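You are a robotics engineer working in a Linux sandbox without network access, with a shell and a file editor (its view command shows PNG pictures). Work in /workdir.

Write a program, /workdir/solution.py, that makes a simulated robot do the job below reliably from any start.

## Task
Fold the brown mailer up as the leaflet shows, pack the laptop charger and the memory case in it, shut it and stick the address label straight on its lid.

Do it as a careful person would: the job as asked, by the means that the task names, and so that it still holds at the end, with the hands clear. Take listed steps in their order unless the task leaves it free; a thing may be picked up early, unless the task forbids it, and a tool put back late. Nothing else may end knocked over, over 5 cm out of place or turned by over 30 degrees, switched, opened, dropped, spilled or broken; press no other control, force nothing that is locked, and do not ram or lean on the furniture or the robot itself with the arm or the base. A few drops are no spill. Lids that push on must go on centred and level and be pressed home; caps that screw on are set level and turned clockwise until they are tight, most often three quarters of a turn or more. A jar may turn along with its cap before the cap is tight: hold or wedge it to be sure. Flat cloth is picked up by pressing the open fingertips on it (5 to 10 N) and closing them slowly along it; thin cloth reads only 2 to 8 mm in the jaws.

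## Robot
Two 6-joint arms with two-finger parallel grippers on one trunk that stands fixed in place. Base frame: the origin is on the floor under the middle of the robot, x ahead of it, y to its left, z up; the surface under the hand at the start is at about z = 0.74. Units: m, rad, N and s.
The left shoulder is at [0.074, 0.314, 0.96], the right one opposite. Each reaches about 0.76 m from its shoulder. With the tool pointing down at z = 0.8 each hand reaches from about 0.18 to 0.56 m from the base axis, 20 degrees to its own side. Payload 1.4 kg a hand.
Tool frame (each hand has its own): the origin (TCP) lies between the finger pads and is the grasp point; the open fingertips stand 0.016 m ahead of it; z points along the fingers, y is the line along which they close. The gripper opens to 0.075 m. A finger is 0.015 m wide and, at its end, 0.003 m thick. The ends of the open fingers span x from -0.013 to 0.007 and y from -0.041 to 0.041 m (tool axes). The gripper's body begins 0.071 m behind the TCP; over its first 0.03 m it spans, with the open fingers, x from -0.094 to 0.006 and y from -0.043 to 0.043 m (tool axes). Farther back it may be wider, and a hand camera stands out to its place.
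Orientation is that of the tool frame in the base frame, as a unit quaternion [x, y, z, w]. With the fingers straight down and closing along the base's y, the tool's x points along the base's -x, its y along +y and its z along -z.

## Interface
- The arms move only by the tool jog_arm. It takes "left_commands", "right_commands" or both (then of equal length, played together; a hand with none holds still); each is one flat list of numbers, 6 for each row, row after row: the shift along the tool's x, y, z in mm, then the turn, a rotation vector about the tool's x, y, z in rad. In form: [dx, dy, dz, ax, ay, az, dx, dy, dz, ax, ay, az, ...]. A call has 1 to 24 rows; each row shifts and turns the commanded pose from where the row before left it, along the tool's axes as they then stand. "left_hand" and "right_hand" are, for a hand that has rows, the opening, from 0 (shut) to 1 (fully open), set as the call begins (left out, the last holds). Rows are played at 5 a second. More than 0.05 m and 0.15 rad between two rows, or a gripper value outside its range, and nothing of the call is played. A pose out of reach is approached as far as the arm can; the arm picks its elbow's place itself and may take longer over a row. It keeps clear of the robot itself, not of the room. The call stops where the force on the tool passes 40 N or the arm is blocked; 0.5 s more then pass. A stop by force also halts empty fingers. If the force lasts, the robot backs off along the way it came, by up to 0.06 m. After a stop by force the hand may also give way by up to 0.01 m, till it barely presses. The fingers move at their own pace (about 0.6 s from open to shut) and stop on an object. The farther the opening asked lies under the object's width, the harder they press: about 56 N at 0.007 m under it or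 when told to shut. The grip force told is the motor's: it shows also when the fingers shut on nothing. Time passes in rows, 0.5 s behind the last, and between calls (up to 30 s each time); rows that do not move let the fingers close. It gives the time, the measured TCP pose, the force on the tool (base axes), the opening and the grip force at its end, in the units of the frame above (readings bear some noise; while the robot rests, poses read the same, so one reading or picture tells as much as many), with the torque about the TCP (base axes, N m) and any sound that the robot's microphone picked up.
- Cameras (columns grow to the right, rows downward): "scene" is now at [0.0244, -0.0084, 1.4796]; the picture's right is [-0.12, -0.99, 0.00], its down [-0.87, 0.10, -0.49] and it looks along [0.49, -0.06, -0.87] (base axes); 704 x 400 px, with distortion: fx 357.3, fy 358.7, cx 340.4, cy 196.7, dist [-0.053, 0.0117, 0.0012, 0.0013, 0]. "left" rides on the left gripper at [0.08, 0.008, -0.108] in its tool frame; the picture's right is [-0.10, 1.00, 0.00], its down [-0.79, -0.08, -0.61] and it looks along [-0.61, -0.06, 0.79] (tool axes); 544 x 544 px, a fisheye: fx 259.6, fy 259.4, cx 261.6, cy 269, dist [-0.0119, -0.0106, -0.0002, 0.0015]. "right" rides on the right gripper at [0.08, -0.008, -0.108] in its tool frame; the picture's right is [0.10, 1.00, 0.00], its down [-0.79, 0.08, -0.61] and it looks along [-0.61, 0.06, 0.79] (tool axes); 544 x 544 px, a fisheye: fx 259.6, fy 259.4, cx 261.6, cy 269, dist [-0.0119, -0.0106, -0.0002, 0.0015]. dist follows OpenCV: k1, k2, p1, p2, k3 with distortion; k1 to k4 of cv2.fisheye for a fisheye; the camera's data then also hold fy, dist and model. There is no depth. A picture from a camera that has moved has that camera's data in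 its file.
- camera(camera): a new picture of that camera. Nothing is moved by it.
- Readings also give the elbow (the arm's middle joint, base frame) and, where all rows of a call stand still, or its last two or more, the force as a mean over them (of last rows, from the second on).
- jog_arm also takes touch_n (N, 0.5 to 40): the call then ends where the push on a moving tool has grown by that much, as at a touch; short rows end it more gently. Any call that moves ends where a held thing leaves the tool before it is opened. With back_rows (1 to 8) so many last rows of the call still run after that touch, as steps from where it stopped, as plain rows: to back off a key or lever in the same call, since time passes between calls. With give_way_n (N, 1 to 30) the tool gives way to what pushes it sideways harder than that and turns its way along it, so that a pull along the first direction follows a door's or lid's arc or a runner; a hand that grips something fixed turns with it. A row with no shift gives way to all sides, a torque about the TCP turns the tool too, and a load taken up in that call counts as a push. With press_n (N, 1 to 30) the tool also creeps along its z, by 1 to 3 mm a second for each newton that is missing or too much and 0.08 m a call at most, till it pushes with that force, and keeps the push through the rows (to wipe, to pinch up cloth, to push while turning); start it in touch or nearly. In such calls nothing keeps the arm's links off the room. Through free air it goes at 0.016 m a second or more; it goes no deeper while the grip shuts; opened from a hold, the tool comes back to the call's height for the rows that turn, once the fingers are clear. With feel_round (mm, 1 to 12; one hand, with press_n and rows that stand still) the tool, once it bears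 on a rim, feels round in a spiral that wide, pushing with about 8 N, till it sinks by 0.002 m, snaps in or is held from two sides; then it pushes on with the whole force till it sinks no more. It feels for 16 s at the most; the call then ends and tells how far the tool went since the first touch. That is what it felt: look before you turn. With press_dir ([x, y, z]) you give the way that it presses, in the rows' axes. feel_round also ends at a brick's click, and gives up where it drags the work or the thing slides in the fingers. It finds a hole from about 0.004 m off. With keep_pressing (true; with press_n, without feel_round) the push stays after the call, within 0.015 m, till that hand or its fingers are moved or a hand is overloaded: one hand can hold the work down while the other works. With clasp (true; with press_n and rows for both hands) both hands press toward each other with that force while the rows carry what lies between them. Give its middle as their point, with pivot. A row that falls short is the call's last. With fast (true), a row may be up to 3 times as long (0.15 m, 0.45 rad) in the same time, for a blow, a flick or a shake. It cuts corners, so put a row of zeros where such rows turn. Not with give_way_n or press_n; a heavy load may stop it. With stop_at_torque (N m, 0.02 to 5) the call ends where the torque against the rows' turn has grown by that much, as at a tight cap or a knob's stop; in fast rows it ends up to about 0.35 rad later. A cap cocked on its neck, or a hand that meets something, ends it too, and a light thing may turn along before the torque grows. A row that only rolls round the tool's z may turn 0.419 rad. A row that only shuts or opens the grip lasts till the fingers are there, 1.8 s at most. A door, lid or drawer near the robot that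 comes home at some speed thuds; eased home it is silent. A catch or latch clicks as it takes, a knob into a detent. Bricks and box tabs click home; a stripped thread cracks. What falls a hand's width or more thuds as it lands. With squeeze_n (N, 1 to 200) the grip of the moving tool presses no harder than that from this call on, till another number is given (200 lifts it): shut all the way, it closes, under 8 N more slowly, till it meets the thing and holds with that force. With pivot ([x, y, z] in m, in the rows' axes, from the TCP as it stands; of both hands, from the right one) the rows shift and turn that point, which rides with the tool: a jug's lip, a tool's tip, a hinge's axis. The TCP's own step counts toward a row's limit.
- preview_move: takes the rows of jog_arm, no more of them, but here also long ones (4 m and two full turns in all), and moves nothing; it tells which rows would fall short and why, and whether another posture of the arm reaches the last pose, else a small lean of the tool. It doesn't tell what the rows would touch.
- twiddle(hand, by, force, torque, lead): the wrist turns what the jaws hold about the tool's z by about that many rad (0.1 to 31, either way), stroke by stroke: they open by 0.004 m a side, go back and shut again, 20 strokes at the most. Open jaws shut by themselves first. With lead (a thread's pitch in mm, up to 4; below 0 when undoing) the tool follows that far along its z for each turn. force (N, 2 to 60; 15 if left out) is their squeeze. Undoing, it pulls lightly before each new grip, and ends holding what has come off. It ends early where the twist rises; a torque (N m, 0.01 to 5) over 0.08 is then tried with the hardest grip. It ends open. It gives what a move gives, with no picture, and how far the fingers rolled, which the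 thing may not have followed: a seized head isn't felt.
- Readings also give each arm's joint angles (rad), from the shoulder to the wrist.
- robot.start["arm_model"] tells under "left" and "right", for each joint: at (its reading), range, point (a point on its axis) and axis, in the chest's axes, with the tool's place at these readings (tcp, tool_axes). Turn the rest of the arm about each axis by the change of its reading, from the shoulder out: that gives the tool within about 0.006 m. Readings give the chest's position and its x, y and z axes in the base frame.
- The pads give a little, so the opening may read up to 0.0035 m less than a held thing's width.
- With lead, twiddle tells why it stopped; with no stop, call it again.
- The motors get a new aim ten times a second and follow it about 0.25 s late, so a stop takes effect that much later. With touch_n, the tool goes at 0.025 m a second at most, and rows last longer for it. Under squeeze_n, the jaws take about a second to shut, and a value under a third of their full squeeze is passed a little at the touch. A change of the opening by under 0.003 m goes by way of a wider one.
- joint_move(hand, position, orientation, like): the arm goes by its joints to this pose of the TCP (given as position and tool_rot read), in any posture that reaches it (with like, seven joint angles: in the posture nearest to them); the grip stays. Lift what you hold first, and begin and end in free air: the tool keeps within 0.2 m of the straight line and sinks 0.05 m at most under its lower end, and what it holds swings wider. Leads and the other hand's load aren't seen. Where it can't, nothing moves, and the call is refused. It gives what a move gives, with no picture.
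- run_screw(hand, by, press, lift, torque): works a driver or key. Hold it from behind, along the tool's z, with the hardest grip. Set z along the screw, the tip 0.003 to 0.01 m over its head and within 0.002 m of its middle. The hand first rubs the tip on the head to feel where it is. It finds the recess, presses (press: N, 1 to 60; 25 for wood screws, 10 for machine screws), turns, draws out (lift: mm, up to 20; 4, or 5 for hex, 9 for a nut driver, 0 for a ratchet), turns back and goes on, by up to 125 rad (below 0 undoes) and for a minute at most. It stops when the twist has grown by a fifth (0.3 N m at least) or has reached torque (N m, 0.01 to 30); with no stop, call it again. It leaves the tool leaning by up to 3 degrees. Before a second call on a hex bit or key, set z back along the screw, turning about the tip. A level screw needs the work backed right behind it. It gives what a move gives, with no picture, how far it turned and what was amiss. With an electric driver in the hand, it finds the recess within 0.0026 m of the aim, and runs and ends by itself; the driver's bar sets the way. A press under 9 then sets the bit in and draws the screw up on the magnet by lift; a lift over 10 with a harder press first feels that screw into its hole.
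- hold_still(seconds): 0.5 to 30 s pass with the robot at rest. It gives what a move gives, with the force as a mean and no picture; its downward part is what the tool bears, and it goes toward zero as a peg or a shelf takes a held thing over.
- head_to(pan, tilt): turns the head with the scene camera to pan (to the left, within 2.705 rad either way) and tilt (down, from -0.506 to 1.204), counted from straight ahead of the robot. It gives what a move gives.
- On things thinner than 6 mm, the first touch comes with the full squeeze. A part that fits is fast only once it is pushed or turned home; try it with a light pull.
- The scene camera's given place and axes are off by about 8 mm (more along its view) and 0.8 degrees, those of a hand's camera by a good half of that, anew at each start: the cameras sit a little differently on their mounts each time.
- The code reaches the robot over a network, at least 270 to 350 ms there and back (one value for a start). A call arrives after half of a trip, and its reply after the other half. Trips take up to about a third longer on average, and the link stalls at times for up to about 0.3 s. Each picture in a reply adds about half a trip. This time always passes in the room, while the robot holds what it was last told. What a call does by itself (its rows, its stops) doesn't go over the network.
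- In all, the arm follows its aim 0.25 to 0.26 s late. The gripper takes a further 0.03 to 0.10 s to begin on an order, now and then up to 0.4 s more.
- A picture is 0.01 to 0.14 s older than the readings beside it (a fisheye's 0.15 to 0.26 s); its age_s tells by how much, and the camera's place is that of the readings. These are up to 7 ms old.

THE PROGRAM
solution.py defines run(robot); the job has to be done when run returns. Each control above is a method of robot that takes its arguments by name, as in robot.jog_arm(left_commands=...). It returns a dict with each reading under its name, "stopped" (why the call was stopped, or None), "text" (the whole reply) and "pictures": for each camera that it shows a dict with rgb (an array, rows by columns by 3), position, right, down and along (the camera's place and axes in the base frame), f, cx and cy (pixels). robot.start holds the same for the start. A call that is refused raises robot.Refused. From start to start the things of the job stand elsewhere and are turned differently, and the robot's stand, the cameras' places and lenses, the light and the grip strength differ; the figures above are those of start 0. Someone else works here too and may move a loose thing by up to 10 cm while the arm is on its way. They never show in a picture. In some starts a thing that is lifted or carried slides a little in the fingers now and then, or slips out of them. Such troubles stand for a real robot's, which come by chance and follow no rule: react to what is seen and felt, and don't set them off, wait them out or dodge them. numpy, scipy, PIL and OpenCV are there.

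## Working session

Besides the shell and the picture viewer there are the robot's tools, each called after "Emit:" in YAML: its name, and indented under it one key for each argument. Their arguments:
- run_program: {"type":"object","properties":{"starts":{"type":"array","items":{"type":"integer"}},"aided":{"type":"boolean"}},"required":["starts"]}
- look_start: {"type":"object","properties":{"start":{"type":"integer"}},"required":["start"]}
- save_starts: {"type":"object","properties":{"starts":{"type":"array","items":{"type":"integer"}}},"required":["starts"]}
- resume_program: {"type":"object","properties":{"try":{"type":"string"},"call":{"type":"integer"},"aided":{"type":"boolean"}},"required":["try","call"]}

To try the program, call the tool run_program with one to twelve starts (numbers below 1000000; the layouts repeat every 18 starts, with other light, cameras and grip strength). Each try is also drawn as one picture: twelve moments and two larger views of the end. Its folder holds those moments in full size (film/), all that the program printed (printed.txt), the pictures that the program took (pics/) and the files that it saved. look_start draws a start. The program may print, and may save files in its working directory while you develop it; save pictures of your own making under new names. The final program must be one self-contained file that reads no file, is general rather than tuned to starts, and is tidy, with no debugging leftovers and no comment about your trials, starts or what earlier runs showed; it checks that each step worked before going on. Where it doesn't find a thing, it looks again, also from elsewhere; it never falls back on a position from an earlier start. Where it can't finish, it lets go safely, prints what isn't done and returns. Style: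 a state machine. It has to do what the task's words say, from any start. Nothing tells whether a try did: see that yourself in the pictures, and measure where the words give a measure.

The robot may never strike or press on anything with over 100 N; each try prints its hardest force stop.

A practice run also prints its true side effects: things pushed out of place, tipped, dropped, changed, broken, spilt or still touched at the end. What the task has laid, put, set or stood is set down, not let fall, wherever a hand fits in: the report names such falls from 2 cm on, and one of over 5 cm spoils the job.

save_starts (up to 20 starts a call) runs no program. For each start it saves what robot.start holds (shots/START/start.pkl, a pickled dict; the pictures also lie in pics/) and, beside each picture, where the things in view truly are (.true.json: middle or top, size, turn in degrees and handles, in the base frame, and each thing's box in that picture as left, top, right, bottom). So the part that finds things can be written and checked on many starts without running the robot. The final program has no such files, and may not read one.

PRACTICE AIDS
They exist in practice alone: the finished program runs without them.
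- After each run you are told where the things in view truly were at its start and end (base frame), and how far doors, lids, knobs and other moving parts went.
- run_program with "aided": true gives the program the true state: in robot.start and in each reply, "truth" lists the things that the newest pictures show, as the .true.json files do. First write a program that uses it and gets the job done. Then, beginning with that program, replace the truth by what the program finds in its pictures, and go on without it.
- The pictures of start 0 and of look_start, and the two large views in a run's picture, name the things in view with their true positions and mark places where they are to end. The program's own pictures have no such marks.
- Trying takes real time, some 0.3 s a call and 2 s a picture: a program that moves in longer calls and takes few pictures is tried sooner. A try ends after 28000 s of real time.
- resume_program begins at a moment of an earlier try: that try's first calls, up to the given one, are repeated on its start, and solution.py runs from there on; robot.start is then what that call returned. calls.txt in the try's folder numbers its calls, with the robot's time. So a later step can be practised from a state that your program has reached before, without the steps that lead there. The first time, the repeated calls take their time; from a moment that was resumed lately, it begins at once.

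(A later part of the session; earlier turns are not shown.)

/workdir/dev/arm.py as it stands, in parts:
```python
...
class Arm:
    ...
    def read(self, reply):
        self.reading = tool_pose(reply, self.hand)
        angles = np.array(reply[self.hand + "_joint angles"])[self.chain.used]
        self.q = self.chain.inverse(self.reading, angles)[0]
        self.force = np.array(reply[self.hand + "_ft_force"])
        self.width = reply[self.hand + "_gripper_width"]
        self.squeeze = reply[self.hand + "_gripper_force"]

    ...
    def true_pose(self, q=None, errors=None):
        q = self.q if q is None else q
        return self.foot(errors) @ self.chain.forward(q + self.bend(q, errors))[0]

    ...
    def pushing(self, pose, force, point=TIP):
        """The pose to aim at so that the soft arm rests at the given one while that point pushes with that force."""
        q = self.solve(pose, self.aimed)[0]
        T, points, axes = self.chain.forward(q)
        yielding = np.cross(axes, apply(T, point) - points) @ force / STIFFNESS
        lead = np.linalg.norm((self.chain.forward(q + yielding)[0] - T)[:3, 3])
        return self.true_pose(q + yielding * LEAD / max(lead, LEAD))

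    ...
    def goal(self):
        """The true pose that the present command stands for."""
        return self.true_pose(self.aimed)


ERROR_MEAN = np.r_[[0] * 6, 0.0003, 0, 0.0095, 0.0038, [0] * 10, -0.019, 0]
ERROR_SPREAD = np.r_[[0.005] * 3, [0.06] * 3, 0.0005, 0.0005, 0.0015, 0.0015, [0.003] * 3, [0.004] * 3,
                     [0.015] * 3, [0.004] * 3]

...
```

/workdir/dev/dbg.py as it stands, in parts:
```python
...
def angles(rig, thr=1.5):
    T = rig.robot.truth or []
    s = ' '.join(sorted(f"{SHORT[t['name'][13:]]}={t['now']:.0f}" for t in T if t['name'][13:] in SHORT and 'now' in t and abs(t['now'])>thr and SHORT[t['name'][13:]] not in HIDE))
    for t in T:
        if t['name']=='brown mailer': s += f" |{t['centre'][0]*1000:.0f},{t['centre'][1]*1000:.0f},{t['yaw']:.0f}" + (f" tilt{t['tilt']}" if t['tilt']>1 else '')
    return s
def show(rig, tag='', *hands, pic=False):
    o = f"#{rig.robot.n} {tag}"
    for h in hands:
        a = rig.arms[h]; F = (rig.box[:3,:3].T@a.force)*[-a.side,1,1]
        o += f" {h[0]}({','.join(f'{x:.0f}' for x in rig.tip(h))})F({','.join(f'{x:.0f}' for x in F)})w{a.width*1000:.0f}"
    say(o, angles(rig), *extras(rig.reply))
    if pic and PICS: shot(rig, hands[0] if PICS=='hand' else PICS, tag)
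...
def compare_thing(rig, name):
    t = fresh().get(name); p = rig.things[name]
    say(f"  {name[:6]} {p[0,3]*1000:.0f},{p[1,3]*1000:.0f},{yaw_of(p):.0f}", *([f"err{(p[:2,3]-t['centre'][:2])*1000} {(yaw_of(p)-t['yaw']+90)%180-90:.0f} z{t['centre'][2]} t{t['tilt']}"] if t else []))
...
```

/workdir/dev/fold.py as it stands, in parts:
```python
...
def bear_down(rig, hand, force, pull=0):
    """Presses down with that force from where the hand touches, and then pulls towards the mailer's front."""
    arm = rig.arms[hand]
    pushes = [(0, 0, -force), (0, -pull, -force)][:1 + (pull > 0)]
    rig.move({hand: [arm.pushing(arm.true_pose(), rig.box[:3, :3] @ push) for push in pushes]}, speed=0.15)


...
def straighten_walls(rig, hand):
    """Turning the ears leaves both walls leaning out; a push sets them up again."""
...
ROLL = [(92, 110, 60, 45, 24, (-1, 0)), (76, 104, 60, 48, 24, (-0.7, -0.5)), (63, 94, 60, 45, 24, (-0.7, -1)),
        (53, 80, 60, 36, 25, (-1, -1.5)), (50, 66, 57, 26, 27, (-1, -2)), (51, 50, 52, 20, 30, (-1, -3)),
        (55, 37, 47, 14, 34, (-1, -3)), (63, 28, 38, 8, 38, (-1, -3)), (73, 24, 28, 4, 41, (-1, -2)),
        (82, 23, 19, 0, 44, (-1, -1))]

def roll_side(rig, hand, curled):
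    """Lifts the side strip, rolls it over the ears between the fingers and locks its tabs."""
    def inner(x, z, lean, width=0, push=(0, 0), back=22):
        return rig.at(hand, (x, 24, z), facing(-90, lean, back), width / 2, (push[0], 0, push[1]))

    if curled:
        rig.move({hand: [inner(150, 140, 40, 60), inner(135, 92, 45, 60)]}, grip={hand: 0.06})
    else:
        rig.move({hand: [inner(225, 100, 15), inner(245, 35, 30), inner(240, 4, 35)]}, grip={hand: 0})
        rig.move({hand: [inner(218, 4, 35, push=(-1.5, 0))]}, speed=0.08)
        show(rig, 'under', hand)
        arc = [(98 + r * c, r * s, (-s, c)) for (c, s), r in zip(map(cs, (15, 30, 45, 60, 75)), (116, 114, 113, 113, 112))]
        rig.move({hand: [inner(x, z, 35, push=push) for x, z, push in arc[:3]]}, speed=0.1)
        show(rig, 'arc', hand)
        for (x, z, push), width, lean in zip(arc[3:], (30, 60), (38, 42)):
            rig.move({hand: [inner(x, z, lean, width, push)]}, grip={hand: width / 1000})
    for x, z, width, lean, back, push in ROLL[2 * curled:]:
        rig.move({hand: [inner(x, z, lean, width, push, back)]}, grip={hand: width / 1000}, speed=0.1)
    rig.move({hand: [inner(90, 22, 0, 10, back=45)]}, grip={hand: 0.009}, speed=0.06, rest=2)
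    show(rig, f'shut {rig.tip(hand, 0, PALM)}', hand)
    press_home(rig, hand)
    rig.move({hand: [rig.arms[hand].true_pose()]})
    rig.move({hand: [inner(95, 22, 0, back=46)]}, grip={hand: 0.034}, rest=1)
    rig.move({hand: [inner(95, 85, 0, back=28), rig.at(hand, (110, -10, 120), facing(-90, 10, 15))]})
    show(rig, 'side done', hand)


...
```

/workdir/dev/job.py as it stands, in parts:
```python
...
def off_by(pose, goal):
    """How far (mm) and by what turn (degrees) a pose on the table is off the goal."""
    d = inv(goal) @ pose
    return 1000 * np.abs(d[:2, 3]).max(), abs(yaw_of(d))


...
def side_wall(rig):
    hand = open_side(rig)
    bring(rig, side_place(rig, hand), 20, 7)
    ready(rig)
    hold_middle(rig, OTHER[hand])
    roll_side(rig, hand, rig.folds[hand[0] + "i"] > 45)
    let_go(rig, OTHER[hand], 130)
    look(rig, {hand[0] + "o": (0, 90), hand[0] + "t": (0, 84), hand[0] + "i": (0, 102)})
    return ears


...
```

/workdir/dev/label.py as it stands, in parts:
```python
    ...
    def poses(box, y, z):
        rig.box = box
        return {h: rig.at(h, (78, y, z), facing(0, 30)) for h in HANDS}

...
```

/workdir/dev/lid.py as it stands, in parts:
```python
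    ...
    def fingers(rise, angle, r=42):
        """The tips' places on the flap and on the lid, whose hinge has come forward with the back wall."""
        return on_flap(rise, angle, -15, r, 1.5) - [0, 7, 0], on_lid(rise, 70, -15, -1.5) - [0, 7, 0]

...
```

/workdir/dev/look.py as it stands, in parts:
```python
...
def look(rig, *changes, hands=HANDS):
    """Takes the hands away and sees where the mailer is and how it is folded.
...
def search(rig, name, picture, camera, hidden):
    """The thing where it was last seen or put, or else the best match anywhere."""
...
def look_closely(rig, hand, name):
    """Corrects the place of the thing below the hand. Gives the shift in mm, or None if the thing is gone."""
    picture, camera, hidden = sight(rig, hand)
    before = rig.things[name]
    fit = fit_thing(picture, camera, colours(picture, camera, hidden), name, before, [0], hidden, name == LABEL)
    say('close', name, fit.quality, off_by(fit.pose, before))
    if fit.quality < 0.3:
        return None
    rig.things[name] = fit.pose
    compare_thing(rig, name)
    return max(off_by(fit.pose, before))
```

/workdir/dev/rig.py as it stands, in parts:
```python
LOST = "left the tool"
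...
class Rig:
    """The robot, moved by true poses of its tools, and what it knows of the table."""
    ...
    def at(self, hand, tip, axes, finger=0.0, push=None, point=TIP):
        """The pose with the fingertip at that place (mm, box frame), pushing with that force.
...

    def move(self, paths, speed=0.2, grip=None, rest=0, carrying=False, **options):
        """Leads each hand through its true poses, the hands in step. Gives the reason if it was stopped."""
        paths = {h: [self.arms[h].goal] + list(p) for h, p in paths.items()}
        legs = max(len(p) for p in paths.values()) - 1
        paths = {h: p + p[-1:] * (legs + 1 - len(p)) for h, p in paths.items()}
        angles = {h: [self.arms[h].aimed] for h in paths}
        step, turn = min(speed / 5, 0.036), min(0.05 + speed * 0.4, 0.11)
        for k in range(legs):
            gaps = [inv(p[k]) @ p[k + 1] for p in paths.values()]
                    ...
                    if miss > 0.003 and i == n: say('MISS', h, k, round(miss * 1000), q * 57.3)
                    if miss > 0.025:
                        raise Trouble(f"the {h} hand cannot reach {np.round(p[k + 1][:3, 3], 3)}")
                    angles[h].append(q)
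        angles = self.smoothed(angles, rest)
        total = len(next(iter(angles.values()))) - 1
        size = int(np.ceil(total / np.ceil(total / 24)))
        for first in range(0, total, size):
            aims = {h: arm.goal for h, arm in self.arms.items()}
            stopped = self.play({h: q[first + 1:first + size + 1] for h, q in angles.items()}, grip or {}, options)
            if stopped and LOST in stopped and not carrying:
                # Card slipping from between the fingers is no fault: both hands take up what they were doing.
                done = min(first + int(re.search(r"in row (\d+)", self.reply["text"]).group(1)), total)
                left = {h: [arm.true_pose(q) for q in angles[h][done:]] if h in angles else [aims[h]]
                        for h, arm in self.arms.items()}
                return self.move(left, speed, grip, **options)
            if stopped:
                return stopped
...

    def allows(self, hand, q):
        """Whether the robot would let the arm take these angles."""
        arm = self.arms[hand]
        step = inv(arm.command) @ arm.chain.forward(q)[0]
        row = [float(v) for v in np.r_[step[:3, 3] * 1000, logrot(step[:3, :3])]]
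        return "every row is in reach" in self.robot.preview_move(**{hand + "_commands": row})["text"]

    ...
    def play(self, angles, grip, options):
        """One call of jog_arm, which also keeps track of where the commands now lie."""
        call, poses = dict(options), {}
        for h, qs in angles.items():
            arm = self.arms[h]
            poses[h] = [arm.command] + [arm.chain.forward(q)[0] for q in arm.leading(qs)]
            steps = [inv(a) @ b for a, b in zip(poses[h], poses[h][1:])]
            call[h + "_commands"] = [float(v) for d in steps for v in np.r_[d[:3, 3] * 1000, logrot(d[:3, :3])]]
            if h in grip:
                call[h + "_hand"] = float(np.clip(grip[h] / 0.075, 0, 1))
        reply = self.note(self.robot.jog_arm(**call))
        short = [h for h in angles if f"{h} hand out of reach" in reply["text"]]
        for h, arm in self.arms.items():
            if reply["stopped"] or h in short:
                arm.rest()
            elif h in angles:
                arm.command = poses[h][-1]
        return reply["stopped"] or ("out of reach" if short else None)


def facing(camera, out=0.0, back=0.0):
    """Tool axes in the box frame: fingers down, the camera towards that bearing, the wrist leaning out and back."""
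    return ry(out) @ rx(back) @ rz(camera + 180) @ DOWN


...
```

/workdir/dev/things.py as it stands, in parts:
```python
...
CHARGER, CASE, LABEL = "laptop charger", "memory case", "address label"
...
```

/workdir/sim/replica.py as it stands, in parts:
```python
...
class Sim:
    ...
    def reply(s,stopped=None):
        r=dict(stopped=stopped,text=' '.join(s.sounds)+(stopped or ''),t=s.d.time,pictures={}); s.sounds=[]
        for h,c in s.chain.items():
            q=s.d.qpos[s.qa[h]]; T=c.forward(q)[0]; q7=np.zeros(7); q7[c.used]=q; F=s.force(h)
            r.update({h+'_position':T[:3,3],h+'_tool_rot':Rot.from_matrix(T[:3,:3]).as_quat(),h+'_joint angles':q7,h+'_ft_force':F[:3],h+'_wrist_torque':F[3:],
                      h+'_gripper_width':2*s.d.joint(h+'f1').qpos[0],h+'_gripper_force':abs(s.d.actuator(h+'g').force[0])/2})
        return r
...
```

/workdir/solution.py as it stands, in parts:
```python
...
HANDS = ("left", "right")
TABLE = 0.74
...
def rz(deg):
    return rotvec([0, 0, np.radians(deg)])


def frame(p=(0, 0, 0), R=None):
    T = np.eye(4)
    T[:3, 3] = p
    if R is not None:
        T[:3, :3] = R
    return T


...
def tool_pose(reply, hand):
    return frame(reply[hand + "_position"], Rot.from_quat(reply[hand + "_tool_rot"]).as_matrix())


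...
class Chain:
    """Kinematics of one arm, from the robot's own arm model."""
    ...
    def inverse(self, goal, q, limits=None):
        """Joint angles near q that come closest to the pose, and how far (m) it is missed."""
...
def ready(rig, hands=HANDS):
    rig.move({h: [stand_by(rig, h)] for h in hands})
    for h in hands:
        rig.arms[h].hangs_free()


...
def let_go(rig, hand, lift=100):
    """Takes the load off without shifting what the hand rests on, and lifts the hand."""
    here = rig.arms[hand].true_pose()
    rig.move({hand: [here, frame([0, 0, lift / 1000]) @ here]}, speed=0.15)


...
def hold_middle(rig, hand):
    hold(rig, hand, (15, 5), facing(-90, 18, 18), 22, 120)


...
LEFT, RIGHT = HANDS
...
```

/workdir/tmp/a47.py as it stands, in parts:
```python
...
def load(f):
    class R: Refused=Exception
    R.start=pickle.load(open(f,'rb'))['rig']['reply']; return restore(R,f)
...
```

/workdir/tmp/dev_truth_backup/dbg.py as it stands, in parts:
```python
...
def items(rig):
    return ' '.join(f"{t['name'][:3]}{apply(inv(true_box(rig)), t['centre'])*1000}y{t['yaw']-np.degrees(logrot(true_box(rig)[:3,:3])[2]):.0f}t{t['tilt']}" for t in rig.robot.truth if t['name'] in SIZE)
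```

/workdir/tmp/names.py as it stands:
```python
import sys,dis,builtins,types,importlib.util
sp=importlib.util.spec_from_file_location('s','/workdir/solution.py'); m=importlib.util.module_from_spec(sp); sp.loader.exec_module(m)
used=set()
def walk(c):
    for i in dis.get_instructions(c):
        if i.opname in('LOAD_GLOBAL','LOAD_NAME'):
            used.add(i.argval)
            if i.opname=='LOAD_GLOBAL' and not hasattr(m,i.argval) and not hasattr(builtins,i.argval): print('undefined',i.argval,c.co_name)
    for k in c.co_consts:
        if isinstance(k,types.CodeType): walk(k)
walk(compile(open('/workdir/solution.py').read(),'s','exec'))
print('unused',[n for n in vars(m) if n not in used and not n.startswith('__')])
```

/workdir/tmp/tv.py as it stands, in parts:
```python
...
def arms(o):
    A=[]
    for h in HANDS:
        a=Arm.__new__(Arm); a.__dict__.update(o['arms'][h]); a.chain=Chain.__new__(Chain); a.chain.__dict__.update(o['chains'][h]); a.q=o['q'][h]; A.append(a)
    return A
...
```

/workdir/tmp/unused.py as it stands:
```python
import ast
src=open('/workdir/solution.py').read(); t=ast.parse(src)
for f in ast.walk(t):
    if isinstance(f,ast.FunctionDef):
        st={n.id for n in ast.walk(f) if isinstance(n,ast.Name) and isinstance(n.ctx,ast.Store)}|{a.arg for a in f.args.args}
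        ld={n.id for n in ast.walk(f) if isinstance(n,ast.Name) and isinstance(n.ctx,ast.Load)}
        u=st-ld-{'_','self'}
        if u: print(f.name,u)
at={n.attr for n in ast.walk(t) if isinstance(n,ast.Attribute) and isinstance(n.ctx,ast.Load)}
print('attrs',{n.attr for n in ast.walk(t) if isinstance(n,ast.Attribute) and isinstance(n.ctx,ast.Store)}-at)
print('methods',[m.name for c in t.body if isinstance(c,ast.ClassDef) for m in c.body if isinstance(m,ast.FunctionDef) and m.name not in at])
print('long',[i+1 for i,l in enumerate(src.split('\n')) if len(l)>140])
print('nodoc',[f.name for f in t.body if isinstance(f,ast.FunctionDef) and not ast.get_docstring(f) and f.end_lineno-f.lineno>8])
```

View /workdir/tmp/a.png

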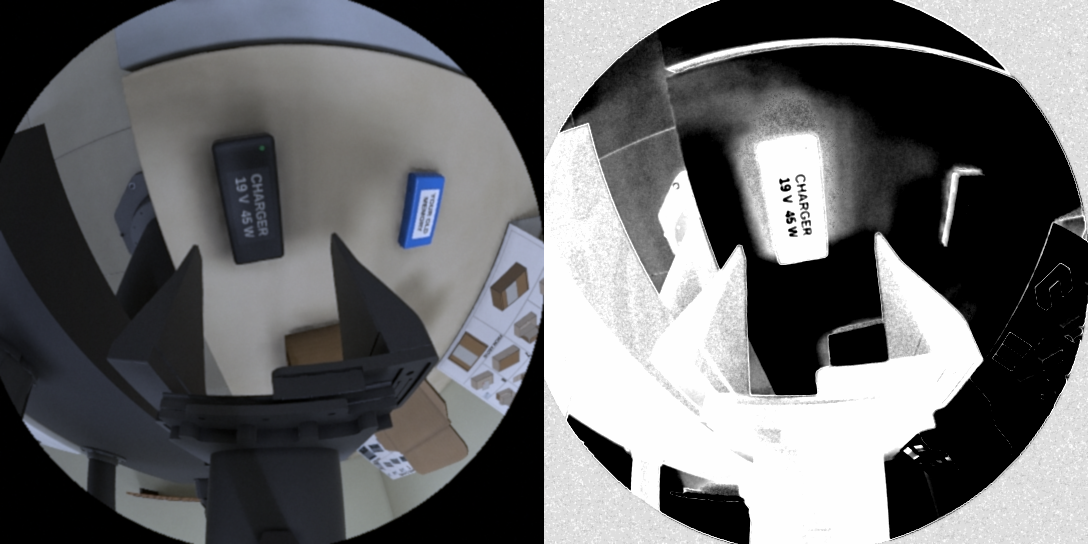

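```bash
cd /workdir; cp -r dev tmp/dev_before; python3 - <<'E'
def sub(p, old, new):
    s=open(p).read(); assert s.count(old)==1, (p, old, s.count(old)); open(p,'w').write(s.replace(old,new))
def between(p,a,b):
    s=open(p).read(); i=s.index(a); return s[i:s.index(b,i)]
p='dev/rig.py'
sub(p,"rest=0, carrying=False, **options):","rest=0, carrying=False, again=4, **options):")
sub(p,between(p,"            aims = {h: arm.goal for h, arm in self.arms.items()}\n","    def allows("),
'''            holds = {h: [arm.goal] for h, arm in self.arms.items() if h not in angles and arm.presses}
            stopped = self.play({h: q[first + 1:first + size + 1] for h, q in angles.items()}, grip or {}, options)
            if self.reply["stopped"]:
                # A stop slackens both hands, so one that was holding the work presses again. The move goes on
                # if the jolt came at that hand, or if it was only card slipping from between the fingers.
                text = self.reply["text"]
                self.press(holds)
                self.reply["text"] += "\\n" + text
                stop = re.search(r"in row (\\d+) \\((\\w+) hand", text)
                if again and stop and (stop[2] in holds or LOST in stopped and not carrying):
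                    done = min(first + int(stop[1]), total)
                    left = {h: [self.arms[h].true_pose(q) for q in qs[done:]] for h, qs in angles.items()}
                    return self.move(left, speed, grip, 0, carrying, again - 1, **options)
            if stopped:
                return stopped
        return None

    def press(self, paths):
        """A move that ends in a push. Where a jolt stops it, it is made again."""
        for _ in range(3):
            if not paths or not self.move(paths, speed=0.15) or not self.reply["stopped"]:
                return

''')
sub(p,'''        short = [h for h in angles if f"{h} hand out of reach" in reply["text"]]
''','''        missed = max(map(float, re.findall(r"short by ([\\d.]+) m", reply["text"])), default=np.inf)
        short = [h for h in angles if f"{h} hand out of reach" in reply["text"]
                 and np.linalg.norm((poses[h][-1] - self.arms[h].reading)[:3, 3]) < missed + 0.02]
''')
sub('dev/arm.py','''        return self.true_pose(self.aimed)
''','''        return self.true_pose(self.aimed)

    @property
    def presses(self):
        return np.linalg.norm((self.goal - self.true_pose())[:3, 3]) > 0.012
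''')
p='dev/fold.py'
sub(p,"rig.move({hand: [arm.pushing(arm.true_pose(), rig.box[:3, :3] @ push) for push in pushes]}, speed=0.15)","rig.press({hand: [arm.pushing(arm.true_pose(), rig.box[:3, :3] @ push) for push in pushes]})")
sub(p,between(p,"def roll_side(","    rig.move({hand: [inner(90, 22, 0, 10"),
'''def roll_side(rig, hand):
    """Lifts the side strip, rolls it over the ears between the fingers and locks its tabs."""
    radius = np.interp(rig.folds[hand[0] + "t"] + rig.folds[hand[0] + "i"], (35, 60), (121, 74))

    def inner(x, z, lean, width=0, push=(0, 0), back=22):
        return rig.at(hand, (x, 24, z), facing(-90, lean, back), width / 2, (push[0], 0, push[1]))

    def touching(x, z, *how):
        """The more the strip is curled already, the nearer to the wall's foot it has to be taken."""
        share = min(1, radius / np.hypot(x - 98, z))
        return inner(98 + share * (x - 98), max(4, share * z), *how)

    rig.move({hand: [inner(225, 100, 15), inner(245, 35, 30), inner(240, 4, 35)]}, grip={hand: 0})
    rig.move({hand: [touching(218, 4, 35, 0, (-1.5, 0))]}, speed=0.08)
    show(rig, 'under', hand)
    arc = [(98 + r * c, r * s, (-s, c)) for (c, s), r in zip(map(cs, (15, 30, 45, 60, 75)), (116, 114, 113, 113, 112))]
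    rig.move({hand: [touching(x, z, 35, 0, push) for x, z, push in arc[:3]]}, speed=0.1)
    show(rig, 'arc', hand)
    for (x, z, push), width, lean in zip(arc[3:], (30, 60), (38, 42)):
        rig.move({hand: [touching(x, z, lean, width, push)]}, grip={hand: width / 1000})
    for x, z, width, lean, back, push in ROLL:
        rig.move({hand: [touching(x, z, lean, width, push, back)]}, grip={hand: width / 1000}, speed=0.1)
''')
sub('dev/job.py','''    roll_side(rig, hand, rig.folds[hand[0] + "i"] > 45)
''','''    if min(rig.folds["F"], rig.folds["B"]) < 73:
        straighten_walls(rig, hand)
    roll_side(rig, hand)
''')
sub('dev/look.py','''    if fit.quality < 0.3:
        return None
    rig.things[name] = fit.pose
    compare_thing(rig, name)
    return max(off_by(fit.pose, before))''','''    shift = max(off_by(fit.pose, before))
    if fit.quality < (0.3 if shift > 10 or name == LABEL else 0.05):
        return None
    rig.things[name] = fit.pose
    compare_thing(rig, name)
    return shift''')
E
sed -n 76,195p dev/lid.py; cat dev/label.py | sed -n 1,145p | grep -n -E "rig\.(move|play|follow|press)|bear_down|heard|^def "
```

```text
    for angle, width in ((150, 28), (120, 48)):
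        step(angle, width)
    rig.move({hand: [pose(on_lid(rise, 72, 110, 36), 56), pose(on_lid(rise, 100, 190, 36), 56), stand_by(rig, hand)]}, grip={hand: 0.056}, speed=0.15)
    show(rig, 'flattened', hand, pic=True)


def bend_flap(rig, hand):
    """Pinches the flap and turns it about its crease."""
    def pose(rise, angle, r=28):
        return rig.at(hand, on_flap(rise, angle, 50 + 0.8 * (r - 28), r), rx(90 - rise + angle) @ facing(0, 48))

    rig.move({hand: [rig.at(hand, (170, 0, 260), facing(0, 40)), pose(96, 0, 85), pose(96, 0)]}, grip={hand: 0.075})
    rig.move({hand: [pose(96, 0)]}, grip={hand: 0}, rest=3)
    show(rig, 'flap held', hand, pic=True)
    rig.move({hand: [pose(96 + a / 8, a) for a in np.linspace(0, 112, 10)]}, speed=0.1)
    show(rig, 'flap bent', hand, pic=True)
    rig.move({hand: [pose(105, a) for a in (100, 85, 70, 56)]}, speed=0.1)
    rig.move({hand: [pose(105, 56)]}, grip={hand: 0.04}, rest=1)
    rig.move({hand: [pose(105, 56, 85), stand_by(rig, hand)]})
    show(rig, 'flap done', hand)


def hold_rim(rig, hand):
    """Presses on a side wall's top, out of the wing's way: with one tip ahead of it, and one on the wall's outer edge."""
    def pose(x, z):
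        return rig.at(hand, (x, -21, z), rz(-7.5) @ facing(0, 56), point=CORNER)

    rig.move({hand: [pose(96, 100)]}, grip={hand: 0.07})
    for aim in (96, 93):
        x = aim
        for z in (78, 72):
            rig.move({hand: [pose(x, z)]}, speed=0.06, rest=2)
            x += 0.8 * (aim - rig.tip(hand, point=CORNER)[0])
        rig.move({hand: [pose(x, z) for z in (68, 65, 62)]}, speed=0.1)
        show(rig, f'rim {rig.tip(hand, point=CORNER)}', hand)
        bear_down(rig, hand, 16)
        show(rig, f'rim held {rig.tip(hand, 35, CORNER)} {rig.tip(hand, -35, CORNER)}', hand, pic=True)
        if rig.tip(hand, 35, CORNER)[0] < 97 or aim < 96 or not on_rim(rig, hand):
            return
        let_go(rig, hand, 18)


def on_rim(rig, hand):
    return rig.tip(hand, point=CORNER)[2] > 53


def bend_lid(rig, hand):
    """Creases the lid's hinge, so that the lid leans over the box by itself."""
    def pose(rise, s=104, force=0.0):
        return rig.at(hand, on_lid(rise, s, -10, -6), facing(0, 38, 0), push=force * (on_lid(rise, 0, 0, 1) - on_lid(rise, 0, 0)))

    rig.move({hand: [rig.at(hand, (150, 20, 260), facing(0, 38)), pose(100, 190), pose(114, 150), pose(116)]}, grip={hand: 0})
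    show(rig, 'behind', hand, pic=True)
    rig.move({hand: [pose(a, force=(100 - a) / 40) for a in (100, 85, 70)]}, speed=0.08)
    show(rig, 'lid 70', hand, OTHER[hand])
    rig.move({hand: [pose(a, force=(100 - a) / 40) for a in (55, 40, 28)]}, speed=0.08)
    show(rig, 'lid bent', hand, OTHER[hand], pic=True)
    rig.move({hand: [pose(a) for a in (45, 60, 75, 88)] + [pose(85, 170)]}, speed=0.15)
    show(rig, 'lid done', hand, pic=True)


# The lid's rise, the flap's angle, and how far along the flap the fingertip lies.
TUCK = [(45, 80), (43, 94), (42, 107), (41, 111), (39, 113), (33, 111), (26, 107), (20, 104, 33), (16, 102, 25)]


def tuck_flap(rig, hand):
    """One fingertip bends the flap in behind the front wall while the other bears the lid down."""
    def fingers(rise, angle, r=42):
        """The tips' places on the flap and on the lid, whose hinge has come forward with the back wall."""
        return on_flap(rise, angle, -15, r, 1.5) - [0, 7, 0], on_lid(rise, 70, -15, -1.5) - [0, 7, 0]

    def on_flap_alone(rise, angle, force=0.0, lift=0):
        return rig.at(hand, fingers(rise, angle)[0] + [0, 0, lift], facing(0, 30), 35, (0, 0, -force), CORNER)

    def on_top(rise, lean, force, width=75):
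        return rig.at(hand, fingers(rise, 0)[1], rx(lean) @ facing(0, 30), -width / 2, (0, 0, -force), CORNER)

    rig.move({hand: [on_flap_alone(rig.rise, 50, lift=40)]}, grip={hand: 0.07})
    show(rig, 'above', hand, pic=True)
    rig.move({hand: [on_flap_alone(*step) for step in ((rig.rise, 50), (58, 55, 0.5), (48, 64, 1.0))]}, speed=0.08)
    show(rig, 'lowered', hand)
    for step in TUCK:
        if not on_rim(rig, OTHER[hand]):
            let_go(rig, hand, 60)
            let_go(rig, OTHER[hand], 90)
            return
        front, rear = fingers(*step)
        width, lean = np.linalg.norm(rear - front), np.degrees(np.arctan2(*(rear - front)[[2, 1]]))
        pose = rig.at(hand, front, rx(lean) @ facing(0, 30), width / 2, point=CORNER)
        rig.follow(hand, pose, grip={hand: width / 1000}, speed=0.06)
        show(rig, f'{step} {rig.tip(hand, width / 2, CORNER) - front}', hand)
    rig.move({hand: [on_top(14, 6, 5.5, 64)]}, grip={hand: 0.064}, speed=0.06)
    show(rig, 'eased', hand, pic=True)
    let_go(rig, OTHER[hand], 60)
    rig.move({hand: [on_top(8, 0, 6)]}, grip={hand: 0.075}, speed=0.06)
    show(rig, 'down', hand, pic=True)
    rig.move({hand: [on_top(0, 0, 9)]}, speed=0.06, rest=5)
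    show(rig, 'shut', hand, pic=True)
    let_go(rig, hand, 60)
    show(rig, 'off', hand, pic=True)


def evenly_lit(rig):
    """Whether the box's top is one flat face. From above, a lid ajar with its flap out has the same outline, but two shades."""
    picture, camera, _ = rig.seen
    view = View(picture, camera, apply(rig.box, [0, 0, 0.064]), 0.15, 0.001)
    bright = sample(tones(picture)[1], view.uv)

    def shade(y):
        patch = slab([(x / 1000, (y + d) / 1000) for x in (-72, -35) for d in (-10, 10)], 0.064, 0.064)
        return np.median(bright[view.paint(view.blank(), apply(rig.box, patch), 1) > 0])

    say('shades', shade(-30) - shade(40))
    return shade(-30) - shade(40) < 0.03


def look_at_lid(rig):
    look(rig, SHUT, AJAR)
    if rig.rise < 6 and not evenly_lit(rig):
        look(rig, AJAR)
11:def push_box(rig, goal):
20:        rig.move({h: [step[h] for step in steps] for h in HANDS}, **options)
27:def by_end(base, y, z, camera, pitch):
32:def at_label(rig, camera, pitch, depth):
38:def label_way(rig, camera, pitch):
45:def take_label(rig, camera, pitch):
49:        rig.move({hand: label_way(rig, camera, pitch)[:1]}, grip={hand: (below + 5) / 500}, rest=1)
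57:    rig.move({hand: [before]}, speed=0.1)
58:    rig.move({hand: [around]}, speed=0.05, rest=1)
62:        rig.move({hand: [at_label(rig, camera, pitch, np.sqrt(STIFF ** 2 - half ** 2) - PINCH)]}, grip={hand: half / 500}, rest=1)
63:    rig.move({hand: [rig.arms[hand].goal]}, rest=2)
65:    rig.move({hand: [peeled]}, speed=0.04, carrying=True, rest=1)
72:def aim_label(rig, camera, pitch=18):
75:    rig.move({"right": [by_end(spot, -45, LID_TOP + 95, camera, pitch)]}, carrying=True, rest=3)
91:def lay_label(rig, laying):
93:    rig.move({"right": [laying(44, 30), laying(44, 8)]}, carrying=True)
95:    rig.move({"right": [laying(44, -3)]}, speed=0.03, carrying=True)
96:    rig.move({"right": [laying(slope, -2) for slope in np.linspace(44, 1, 6)]}, speed=0.05, carrying=True)
100:def free_label(rig, laying):
105:    rig.move({"left": [pin(30, 40)]}, grip={"left": 0})
106:    rig.move({"left": [pin(30, 8), pin(30, 0), pin(30, 0, 5)]}, speed=0.06)
107:    rig.move({"left": [pin(30, 6), pin(-5, 8), pin(-5, 0), pin(-5, 0, 6)]}, speed=0.06)
109:    rig.move({"right": [laying(0, 0, 1)]}, grip={"right": 0.008}, rest=2)
111:    rig.move({"right": [laying(0, 2, 14), laying(0, 6, 30)]}, speed=0.03)
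113:    rig.move({"right": [laying(0, 48, 25), stand_by(rig, "right")]})
115:    rig.move({"left": [stand_by(rig, "left")]})
118:def rub_label(rig):
126:    rig.move({"left": [rig.at("left", (66, 0, LID_TOP + 40), facing(0, 45), point=CORNER)]}, grip={"left": 0})
127:    rig.move({"left": [rig.at("left", (66, 0, LID_TOP + z), facing(0, 45), point=CORNER) for z in (12, 5, 0, -2)]}, speed=0.08)
128:    bear_down(rig, "left", 12)
130:    rig.move({hand: [pose(0, 60)]}, grip={hand: 0})
132:        rig.move({hand: [pose(y, 10), pose(y, 10), pose(y, 10), pose(y, 3), pose(y, -1), pose(y, -1, 6)]}, grip={hand: 0.004}, speed=0.1)
133:        rig.move({hand: [pose(y, -1, 6)] * 5 + [pose(y, 0), pose(y, 10)]}, grip={hand: 0.068}, speed=0.1)
134:    rig.move({hand: [pose(0, 60), stand_by(rig, hand)]})
138:def see_label(rig):
```

```bash
cd /workdir; python3 - <<'E'
p='dev/rig.py'; s=open(p).read()
i=s.index("        missed = max(map(float"); j=s.index("        for h, arm in self.arms.items():\n            if reply[\"stopped\"]")
s=s[:i]+'''        short = [h for h in angles if f"{h} hand out of reach" in reply["text"] and np.linalg.norm(self.arms[h].force) < 10]
'''+s[j:]
s=s.replace('''"""One call of jog_arm, which also keeps track of where the commands now lie."""''','''"""One call of jog_arm. It keeps track of where the commands now lie: a hand that presses keeps its own."""''')
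open(p,'w').write(s)
E
python3 final.py; python3 tmp/names.py; python3 tmp/unused.py
cat > tmp/fake.py <<'E'
import sys,pickle,copy; sys.path.insert(0,'/workdir')
from solution import *
from scipy.spatial.transform import Rotation as Ro
np.set_printoptions(precision=0,suppress=True,linewidth=200)
class Fake:
    Refused=KeyError
    def __init__(s,stops):
        s.start=pickle.load(open('shots/193/start.pkl','rb')); s.r={k:v for k,v in s.start.items() if k!='pictures'}; s.n=0; s.stops=stops
        s.cmd={h:tool_pose(s.start,h) for h in HANDS}; s.ch={h:Chain(s.start,h) for h in HANDS}; s.q={h:s.ch[h].at for h in HANDS}
    def jog_arm(s,**a):
        s.n+=1; r=dict(s.r); r['stopped']=None; r['text']='ok'; st=s.stops.get(s.n)
        for h in HANDS:
            rows=np.array(a.get(h+'_commands',[])).reshape(-1,6); assert len(rows)<=24
            for d in rows[:st[0] if st else 99]:
                assert np.linalg.norm(d[:3])<50 and np.linalg.norm(d[3:])<.15
                s.cmd[h]=s.cmd[h]@frame(d[:3]/1000,Ro.from_rotvec(d[3:]).as_matrix()); s.q[h]=s.ch[h].inverse(s.cmd[h],s.q[h])[0]
            T=s.cmd[h].copy(); deep=max(0,0.765-T[2,3]); T[2,3]+=deep
            if st: s.cmd[h]=T; deep=0
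            q=s.ch[h].inverse(T,s.q[h])[0]; j=np.array(r[h+'_joint angles']); j[s.ch[h].used]=q
            r[h+'_joint angles']=list(j); r[h+'_position']=list(T[:3,3]); r[h+'_tool_rot']=list(Ro.from_matrix(T[:3,:3]).as_quat()); r[h+'_ft_force']=[0,0,deep*280]
        if st: r['stopped']=st[2]; r['text']=f'stopped in row {st[0]} ({st[1]} hand): {st[2]}'
        print(s.n,{k[:1]:len(v)//6 for k,v in a.items() if 'comm' in k},r['text'][:50],np.array(r['left_position'])*1000,'holder',round(r['right_ft_force'][2]))
        s.r=r; return r
f=Fake({5:(2,'right','force'),9:(3,'right','force'),10:(1,'right','force'),14:(1,'left','force'),17:(1,'left',LOST)})
rig=Rig(f); rig.box=frame([0.357,0.02,TABLE],rz(-90)); rig.folds.update(li=55,lt=5)
ready(rig); hold_middle(rig,RIGHT); roll_side(rig,LEFT); let_go(rig,RIGHT)
E
python3 tmp/fake.py | head -32
```

```text
unused ['run']
attrs set()
methods ['__init__', '__init__', '__init__', '__init__', '__init__']
long [1187, 1217, 1233, 1237, 1238, 1241, 1374, 1530]
nodoc ['learn_hands', 'front_wall', 'ears', 'side_wall', 'wings']
1 {'l': 10, 'r': 10} ok [319. 250. 925.] holder 0
2 {'r': 11} ok [319. 250. 925.] holder 0
3 {'r': 7} ok [319. 250. 925.] holder 4
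4 {'r': 3} ok [319. 250. 925.] holder 17
5 {'l': 15} stopped in row 2 (right hand): force [328. 251. 911.] holder 0
6 {'r': 2} ok [328. 251. 911.] holder 17
7 {'l': 14} ok [374. 269. 765.] holder 17
8 {'l': 5} ok [374. 196. 765.] holder 17
9 {'l': 3} stopped in row 3 (right hand): force [378. 175. 809.] holder 0
10 {'r': 2} stopped in row 1 (right hand): force [378. 175. 809.] holder 0
11 {'r': 2} ok [378. 175. 809.] holder 17
12 {'l': 1} ok [375. 177. 806.] holder 17
13 {'l': 1} ok [375. 173. 808.] holder 17
14 {'l': 1} stopped in row 1 (left hand): force [374. 167. 803.] holder 0
15 {'r': 2} ok [374. 167. 803.] holder 17
16 {'l': 2} ok [373. 143. 803.] holder 17
17 {'l': 1} stopped in row 1 (left hand): left the tool [372. 132. 798.] holder 0
18 {'r': 2} ok [372. 132. 798.] holder 17
19 {'l': 1} ok [376. 134. 801.] holder 17
20 {'l': 1} ok [374. 123. 798.] holder 17
21 {'l': 2} ok [373. 113. 798.] holder 17
22 {'l': 2} ok [371. 105. 798.] holder 17
23 {'l': 2} ok [366. 101. 787.] holder 17
24 {'l': 2} ok [363. 102. 776.] holder 17
25 {'l': 2} ok [363. 104. 770.] holder 17
26 {'l': 1} ok [365. 107. 770.] holder 17
27 {'l': 1} ok [367. 109. 772.] holder 17
28 {'l': 3} ok [371. 117. 775.] holder 17
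29 {'l': 10} ok [352. 126. 765.] holder 17
30 {'l': 8} ok [339. 131. 765.] holder 17
31 {'l': 8} ok [327. 137. 765.] holder 17
32 {'l': 8} ok [316. 143. 765.] holder 17
```

```bash
cd /workdir; python3 - <<'E'
p='dev/job.py'; s=open(p).read()
for name,doc in dict(learn_hands="Calibrates the hands and then the scene camera on the blank, which has to lie still meanwhile.",
  front_wall="Raises the front wall, or creases it again if it has sunk too low for the finger.",
  ears="Turns in both ears of the side that is still open.",
  side_wall="Rolls the open side's wall over its ears, while the other hand holds the box down.",
  wings="Folds in the next of the lid's wings, while the other hand holds the front wall.").items():
    old=f"def {name}(rig):\n"; assert s.count(old)==1; s=s.replace(old, old+f'    """{doc}"""\n')
open(p,'w').write(s)
E
python3 final.py; python3 tmp/names.py; python3 tmp/unused.py; cp solution.py tmp/final2.py; grep -n -E "say\(|show\(|mark\(|compare|open\(|pickle|truth" solution.py; sed -n '/^def learn_hands/,/^def stage/p' solution.py; tail -22 solution.py
```

```text
unused ['run']
attrs set()
methods ['__init__', '__init__', '__init__', '__init__', '__init__']
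long [1187, 1217, 1233, 1237, 1238, 1241, 1374, 1530]
nodoc []
305:# ---------------------------------------------------------------- the mailer's shape, drawn and compared
349:    """A picture redrawn through a plain lens that looks at a spot, to be compared with drawings."""
def learn_hands(rig):
    """Calibrates the hands and then the scene camera on the blank, which has to lie still meanwhile."""
    look(rig)
    bring(rig, frame([rig.place[0, 3], np.clip(rig.box[1, 3], -0.09, rig.place[1, 3]), TABLE], rz(-90)), 20, 6)
    before, box = find_blank(rig.seen[0]), rig.box
    calibrated = calibrate_hands(rig)
    park(rig)
    picture = rig.picture("scene")
    rig.seat = inv(picture.pose) @ rig.box @ inv(box) @ picture.pose @ rig.seat
    unmoved = calibrated and (np.array(off_by(find_blank(picture), before)) < (15, 5)).all()
    return lay_ready if unmoved and settle_camera(rig, picture, (0.3, 0.3, 0.1)) else learn_hands


def stage(rig, k):
    park(rig)


def work(rig, state):
    """Goes through the states from this one on. Where one does not succeed, it lets go and tells what is not done."""
    try:
        while state:
            rig.tries[state] += 1
            if rig.tries[state] > STATES[state][0]:
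                raise Trouble(f"{STATES[state][1]} does not succeed")
            print(f"{rig.reply['t']:5.0f} s: {STATES[state][1]}")
            state = state(rig)
        print("The mailer is folded, packed, shut and labelled.")
    except (Trouble, rig.robot.Refused, np.linalg.LinAlgError) as trouble:
        missing = [what for _, what in list(STATES.values())[list(STATES).index(state):]]
        print(f"Stopped: {trouble}. Not done: {'; '.join(missing)}.")
        with suppress(Trouble, rig.robot.Refused):
            withdraw(rig)


def run(robot):
    work(Rig(robot), survey)
```

Emit:
run_program:
  starts: [198,209,200,201,204,205,206,208,211,212,213,214]

```text
start 198: the program ran to its end; ended at 1098 s after 468 calls; force stops 0; side effects: none; picture: runs/080_start198/film.png
truly, at the start (base frame, m): brown mailer middle [0.357, 0.085, 0.741], turned -102.0 degrees; laptop charger middle [0.408, 0.353, 0.751], turned -169.0 degrees; brown mailer inside top [0.361, 0.084, 0.743], turned -102.0 degrees; memory case middle [0.593, 0.279, 0.748], turned -109.0 degrees; address label middle [0.578, -0.356, 0.815], turned -89.0 degrees; brown mailer right front ear middle [0.241, -0.015, 0.741], turned to -0.0 degrees (shut 90.0, open 0.0); brown mailer right outer wall middle [0.329, -0.042, 0.741], turned to 0.0 degrees (shut 90.0, open 0.0); brown mailer right wall top middle [0.322, -0.076, 0.741], turned to 0.0 degrees (shut 90.0, open 0.0); brown mailer right inner wall middle [0.314, -0.109, 0.741], turned to 0.0 degrees (shut 90.0, open 0.0); brown mailer front wall middle [0.266, 0.105, 0.741], turned to 0.0 degrees (shut 90.0, open 0.0); brown mailer left front ear middle [0.294, 0.224, 0.741], turned to -0.0 degrees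 (shut 90.0, open 0.0); brown mailer right back ear middle [0.42, -0.054, 0.741], turned to 0.0 degrees (shut 90.0, open 0.0); brown mailer left outer wall middle [0.385, 0.212, 0.741], turned to 0.0 degrees (shut 90.0, open 0.0); brown mailer left wall top middle [0.392, 0.246, 0.741], turned to 0.0 degrees (shut 90.0, open 0.0); brown mailer left inner wall middle [0.4, 0.28, 0.741], turned to 0.0 degrees (shut 90.0, open 0.0); brown mailer back wall middle [0.448, 0.065, 0.741], turned to -0.0 degrees (shut 90.0, open 0.0)
truly, at the end (base frame, m): brown mailer middle [0.428, 0.015, 0.741], turned -76.0 degrees; laptop charger middle [0.439, 0.044, 0.754], turned 105.0 degrees; brown mailer inside top [0.432, 0.016, 0.743], turned -76.0 degrees; memory case middle [0.409, -0.018, 0.751], turned -74.0 degrees; address label middle [0.431, -0.002, 0.804], turned -76.0 degrees; red plug middle [0.269, 0.515, 0.745], turned -90.0 degrees; red lead middle [0.42, 0.515, 0.743]; new keyboard middle [0.41, -0.565, 0.751], turned 0.0 degrees; yellow plug middle [0.268, 0.625, 0.746], turned -90.0 degrees; yellow lead middle [0.42, 0.625, 0.743]; orange plug middle [0.27, 0.68, 0.744], turned -90.0 degrees; brown mailer left wall top middle [0.405, 0.107, 0.805], turned to 78.3 degrees (shut 90.0, open 0.0); orange lead middle [0.42, 0.678, 0.743]; retaining cap middle [0.431, -0.696, 0.767], turned -90.0 degrees; red plug middle [0.572, 0.515, 0.745], turned -90.0 degrees; label feeder middle [0.603, -0.356, 0.777], turned -89.0 degrees
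truly, parts that move: brown mailer right front ear turns from 90 (shut) to 0 (open) degrees: -0 at the start, -11.7 to 159.3 on the way, 89.5 at the end; brown mailer right outer wall turns from 90 (shut) to 0 (open) degrees: 0 at the start, -0.2 to 90.7 on the way, 89.7 at the end; brown mailer right wall top turns from 90 (shut) to 0 (open) degrees: 0 at the start, -0.6 to 81.4 on the way, 79 at the end; brown mailer right inner wall turns from 90 (shut) to 0 (open) degrees: 0 at the start, 0 to 133.2 on the way, 100.2 at the end; brown mailer front wall turns from 90 (shut) to 0 (open) degrees: 0 at the start, 0 to 140.5 on the way, 83.9 at the end; brown mailer left front ear turns from 90 (shut) to 0 (open) degrees: -0 at the start, -11.7 to 159.9 on the way, 89.5 at the end; brown mailer right back ear turns from 90 (shut) to 0 (open) degrees: 0 at the start, -0.9 to 158.9 on the way, 89.5 at the end; brown mailer left outer wall turns from 90 (shut) to 0 (open) degrees: 0 at the start, -0.1 to 91.3 on the way, 89.7 at the end
    0 s: finding the things
    5 s: calibrating the hands
   92 s: laying the items ready
  116 s: laying the items ready
  140 s: laying the items ready
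  144 s: creasing the side strips
  179 s: creasing the side strips
  196 s: creasing the side strips
  196 s: creasing the left wing
  216 s: creasing the left wing
  216 s: creasing the front wall
  255 s: creasing the front wall
  275 s: creasing the front wall
  275 s: raising the back wall
  337 s: raising the back wall
  337 s: raising the front wall
  398 s: raising the front wall
  398 s: turning the ears in
  458 s: turning the ears in
  458 s: rolling the side walls
  528 s: turning the ears in
  569 s: turning the ears in
  569 s: rolling the side walls
  640 s: turning the ears in
  640 s: packing the charger and the memory case
  686 s: packing the charger and the memory case
  713 s: packing the charger and the memory case
  717 s: folding the lid's wings
  781 s: folding the lid's wings
  849 s: folding the lid's wings
  849 s: folding the tuck flap
  891 s: folding the tuck flap
  891 s: shutting the lid
  947 s: shutting the lid
  947 s: taking the label
  966 s: taking the label
  993 s: sticking the label on
 1027 s: rubbing the label down
The mailer is folded, packed, shut and labelled.

start 209: the program ran to its end; ended at 1193 s after 523 calls; force stops 0; side effects: none; picture: runs/080_start209/film.png
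truly, at the start (base frame, m): brown mailer middle [0.386, -0.082, 0.741], turned -67.0 degrees; laptop charger middle [0.465, 0.315, 0.751], turned 36.0 degrees; brown mailer inside top [0.389, -0.08, 0.743], turned -67.0 degrees; memory case middle [0.604, 0.167, 0.748], turned 61.0 degrees; address label middle [0.528, -0.433, 0.815], turned -108.0 degrees; brown mailer left inner wall middle [0.307, 0.101, 0.741], turned to 0.0 degrees (shut 90.0, open 0.0); brown mailer right front ear middle [0.349, -0.23, 0.741], turned to -0.0 degrees (shut 90.0, open 0.0); brown mailer left wall top middle [0.321, 0.07, 0.741], turned to 0.0 degrees (shut 90.0, open 0.0); brown mailer right outer wall middle [0.437, -0.201, 0.741], turned to 0.0 degrees (shut 90.0, open 0.0); brown mailer left outer wall middle [0.334, 0.038, 0.741], turned to 0.0 degrees (shut 90.0, open 0.0); brown mailer front wall middle [0.3, -0.118, 0.741], turned to 0.0 degrees (shut 90.0, open 0.0); brown mailer right wall top middle [0.45, -0.233, 0.741], turned to 0.0 degrees (shut 90.0, open 0.0); brown mailer left back ear middle [0.422, 0.067, 0.741], turned to 0.0 degrees (shut 90.0, open 0.0); brown mailer right inner wall middle [0.464, -0.265, 0.741], turned to 0.0 degrees (shut 90.0, open 0.0); brown mailer left front ear middle [0.253, -0.005, 0.741], turned to -0.0 degrees (shut 90.0, open 0.0); brown mailer right back ear middle [0.518, -0.158, 0.741], turned to 0.0 degrees (shut 90.0, open 0.0)
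truly, at the end (base frame, m): brown mailer middle [0.349, 0.025, 0.741], turned -84.0 degrees; laptop charger middle [0.369, 0.044, 0.754], turned -84.0 degrees; memory case middle [0.329, -0.007, 0.751], turned 97.0 degrees; address label middle [0.528, -0.433, 0.815], turned -108.0 degrees; red plug middle [0.319, 0.415, 0.745], turned -90.0 degrees; yellow plug middle [0.318, 0.525, 0.746], turned -90.0 degrees; orange plug middle [0.32, 0.58, 0.744], turned -90.0 degrees; red lead middle [0.47, 0.415, 0.743]; yellow lead middle [0.47, 0.525, 0.743]; orange lead middle [0.47, 0.578, 0.743]; label feeder middle [0.553, -0.441, 0.777], turned -108.0 degrees; brown mailer left wall top middle [0.339, 0.119, 0.805], turned to 86.3 degrees (shut 90.0, open 0.0); brown mailer left lid wing middle [0.344, 0.11, 0.821], turned to 93.8 degrees (shut 90.0, open 0.0); brown mailer left outer wall middle [0.339, 0.123, 0.773], turned to 89.5 degrees (shut 90.0, open 0.0); brown mailer left front ear middle [0.302, 0.115, 0.774], turned to 89.5 degrees (shut 90.0, open 0.0); brown mailer left inner wall middle [0.339, 0.115, 0.774], turned to 93.0 degrees (shut 90.0, open 0.0)
truly, parts that move: brown mailer left inner wall turns from 90 (shut) to 0 (open) degrees: 0 at the start, 0 to 124.6 on the way, 93 at the end; brown mailer right front ear turns from 90 (shut) to 0 (open) degrees: -0 at the start, -3.2 to 162 on the way, 89.5 at the end; brown mailer left wall top turns from 90 (shut) to 0 (open) degrees: 0 at the start, 0 to 86.8 on the way, 86.3 at the end; brown mailer right outer wall turns from 90 (shut) to 0 (open) degrees: 0 at the start, -0.4 to 90.5 on the way, 89.6 at the end; brown mailer left outer wall turns from 90 (shut) to 0 (open) degrees: 0 at the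 start, -0.2 to 92.2 on the way, 89.5 at the end; brown mailer front wall turns from 90 (shut) to 0 (open) degrees: 0 at the start, 0 to 136.1 on the way, 84.2 at the end; brown mailer right wall top turns from 90 (shut) to 0 (open) degrees: 0 at the start, -1 to 86 on the way, 80.2 at the end; brown mailer left back ear turns from 90 (shut) to 0 (open) degrees: 0 at the start, -8.8 to 152 on the way, 89.5 at the end
    0 s: finding the things
    4 s: calibrating the hands
   94 s: laying the items ready
  118 s: laying the items ready
  143 s: laying the items ready
  147 s: creasing the side strips
  203 s: creasing the side strips
  221 s: creasing the side strips
  221 s: creasing the left wing
  241 s: creasing the left wing
  241 s: creasing the front wall
  280 s: creasing the front wall
  300 s: creasing the front wall
  300 s: raising the back wall
  363 s: raising the back wall
  363 s: raising the front wall
  425 s: raising the front wall
  425 s: turning the ears in
  486 s: turning the ears in
  486 s: rolling the side walls
  562 s: turning the ears in
  606 s: turning the ears in
  606 s: rolling the side walls
  658 s: turning the ears in
  658 s: packing the charger and the memory case
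  686 s: packing the charger and the memory case
  712 s: packing the charger and the memory case
  717 s: folding the lid's wings
  781 s: folding the lid's wings
  850 s: folding the lid's wings
  850 s: folding the tuck flap
  893 s: folding the tuck flap
  893 s: shutting the lid
  948 s: shutting the lid
  994 s: shutting the lid
 1042 s: shutting the lid
 1089 s: shutting the lid
 1135 s: shutting the lid
Stopped: shutting the lid does not succeed. Not done: shutting the lid; taking the label; sticking the label on; rubbing the label down.

start 200: the program ran to its end; ended at 1107 s after 475 calls; force stops 0; side effects: none; picture: runs/080_start200/film.png
truly, at the start (base frame, m): brown mailer middle [0.37, 0.094, 0.741], turned -96.0 degrees; laptop charger middle [0.578, 0.259, 0.751], turned 10.0 degrees; brown mailer inside top [0.374, 0.093, 0.743], turned -96.0 degrees; memory case middle [0.338, 0.434, 0.748], turned 150.0 degrees; address label middle [0.473, -0.351, 0.815], turned -107.0 degrees; brown mailer right front ear middle [0.266, -0.018, 0.741], turned to -0.0 degrees (shut 90.0, open 0.0); brown mailer right outer wall middle [0.357, -0.036, 0.741], turned to 0.0 degrees (shut 90.0, open 0.0); brown mailer right wall top middle [0.353, -0.07, 0.741], turned to 0.0 degrees (shut 90.0, open 0.0); brown mailer right inner wall middle [0.349, -0.104, 0.741], turned to 0.0 degrees (shut 90.0, open 0.0); brown mailer left front ear middle [0.292, 0.225, 0.741], turned to -0.0 degrees (shut 90.0, open 0.0); brown mailer front wall middle [0.278, 0.103, 0.741], turned to 0.0 degrees (shut 90.0, open 0.0); brown mailer left outer wall middle [0.384, 0.223, 0.741], turned to 0.0 degrees (shut 90.0, open 0.0); brown mailer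 left wall top middle [0.387, 0.258, 0.741], turned to 0.0 degrees (shut 90.0, open 0.0); brown mailer left inner wall middle [0.391, 0.292, 0.741], turned to 0.0 degrees (shut 90.0, open 0.0); brown mailer right back ear middle [0.449, -0.038, 0.741], turned to 0.0 degrees (shut 90.0, open 0.0); brown mailer left back ear middle [0.474, 0.206, 0.741], turned to 0.0 degrees (shut 90.0, open 0.0)
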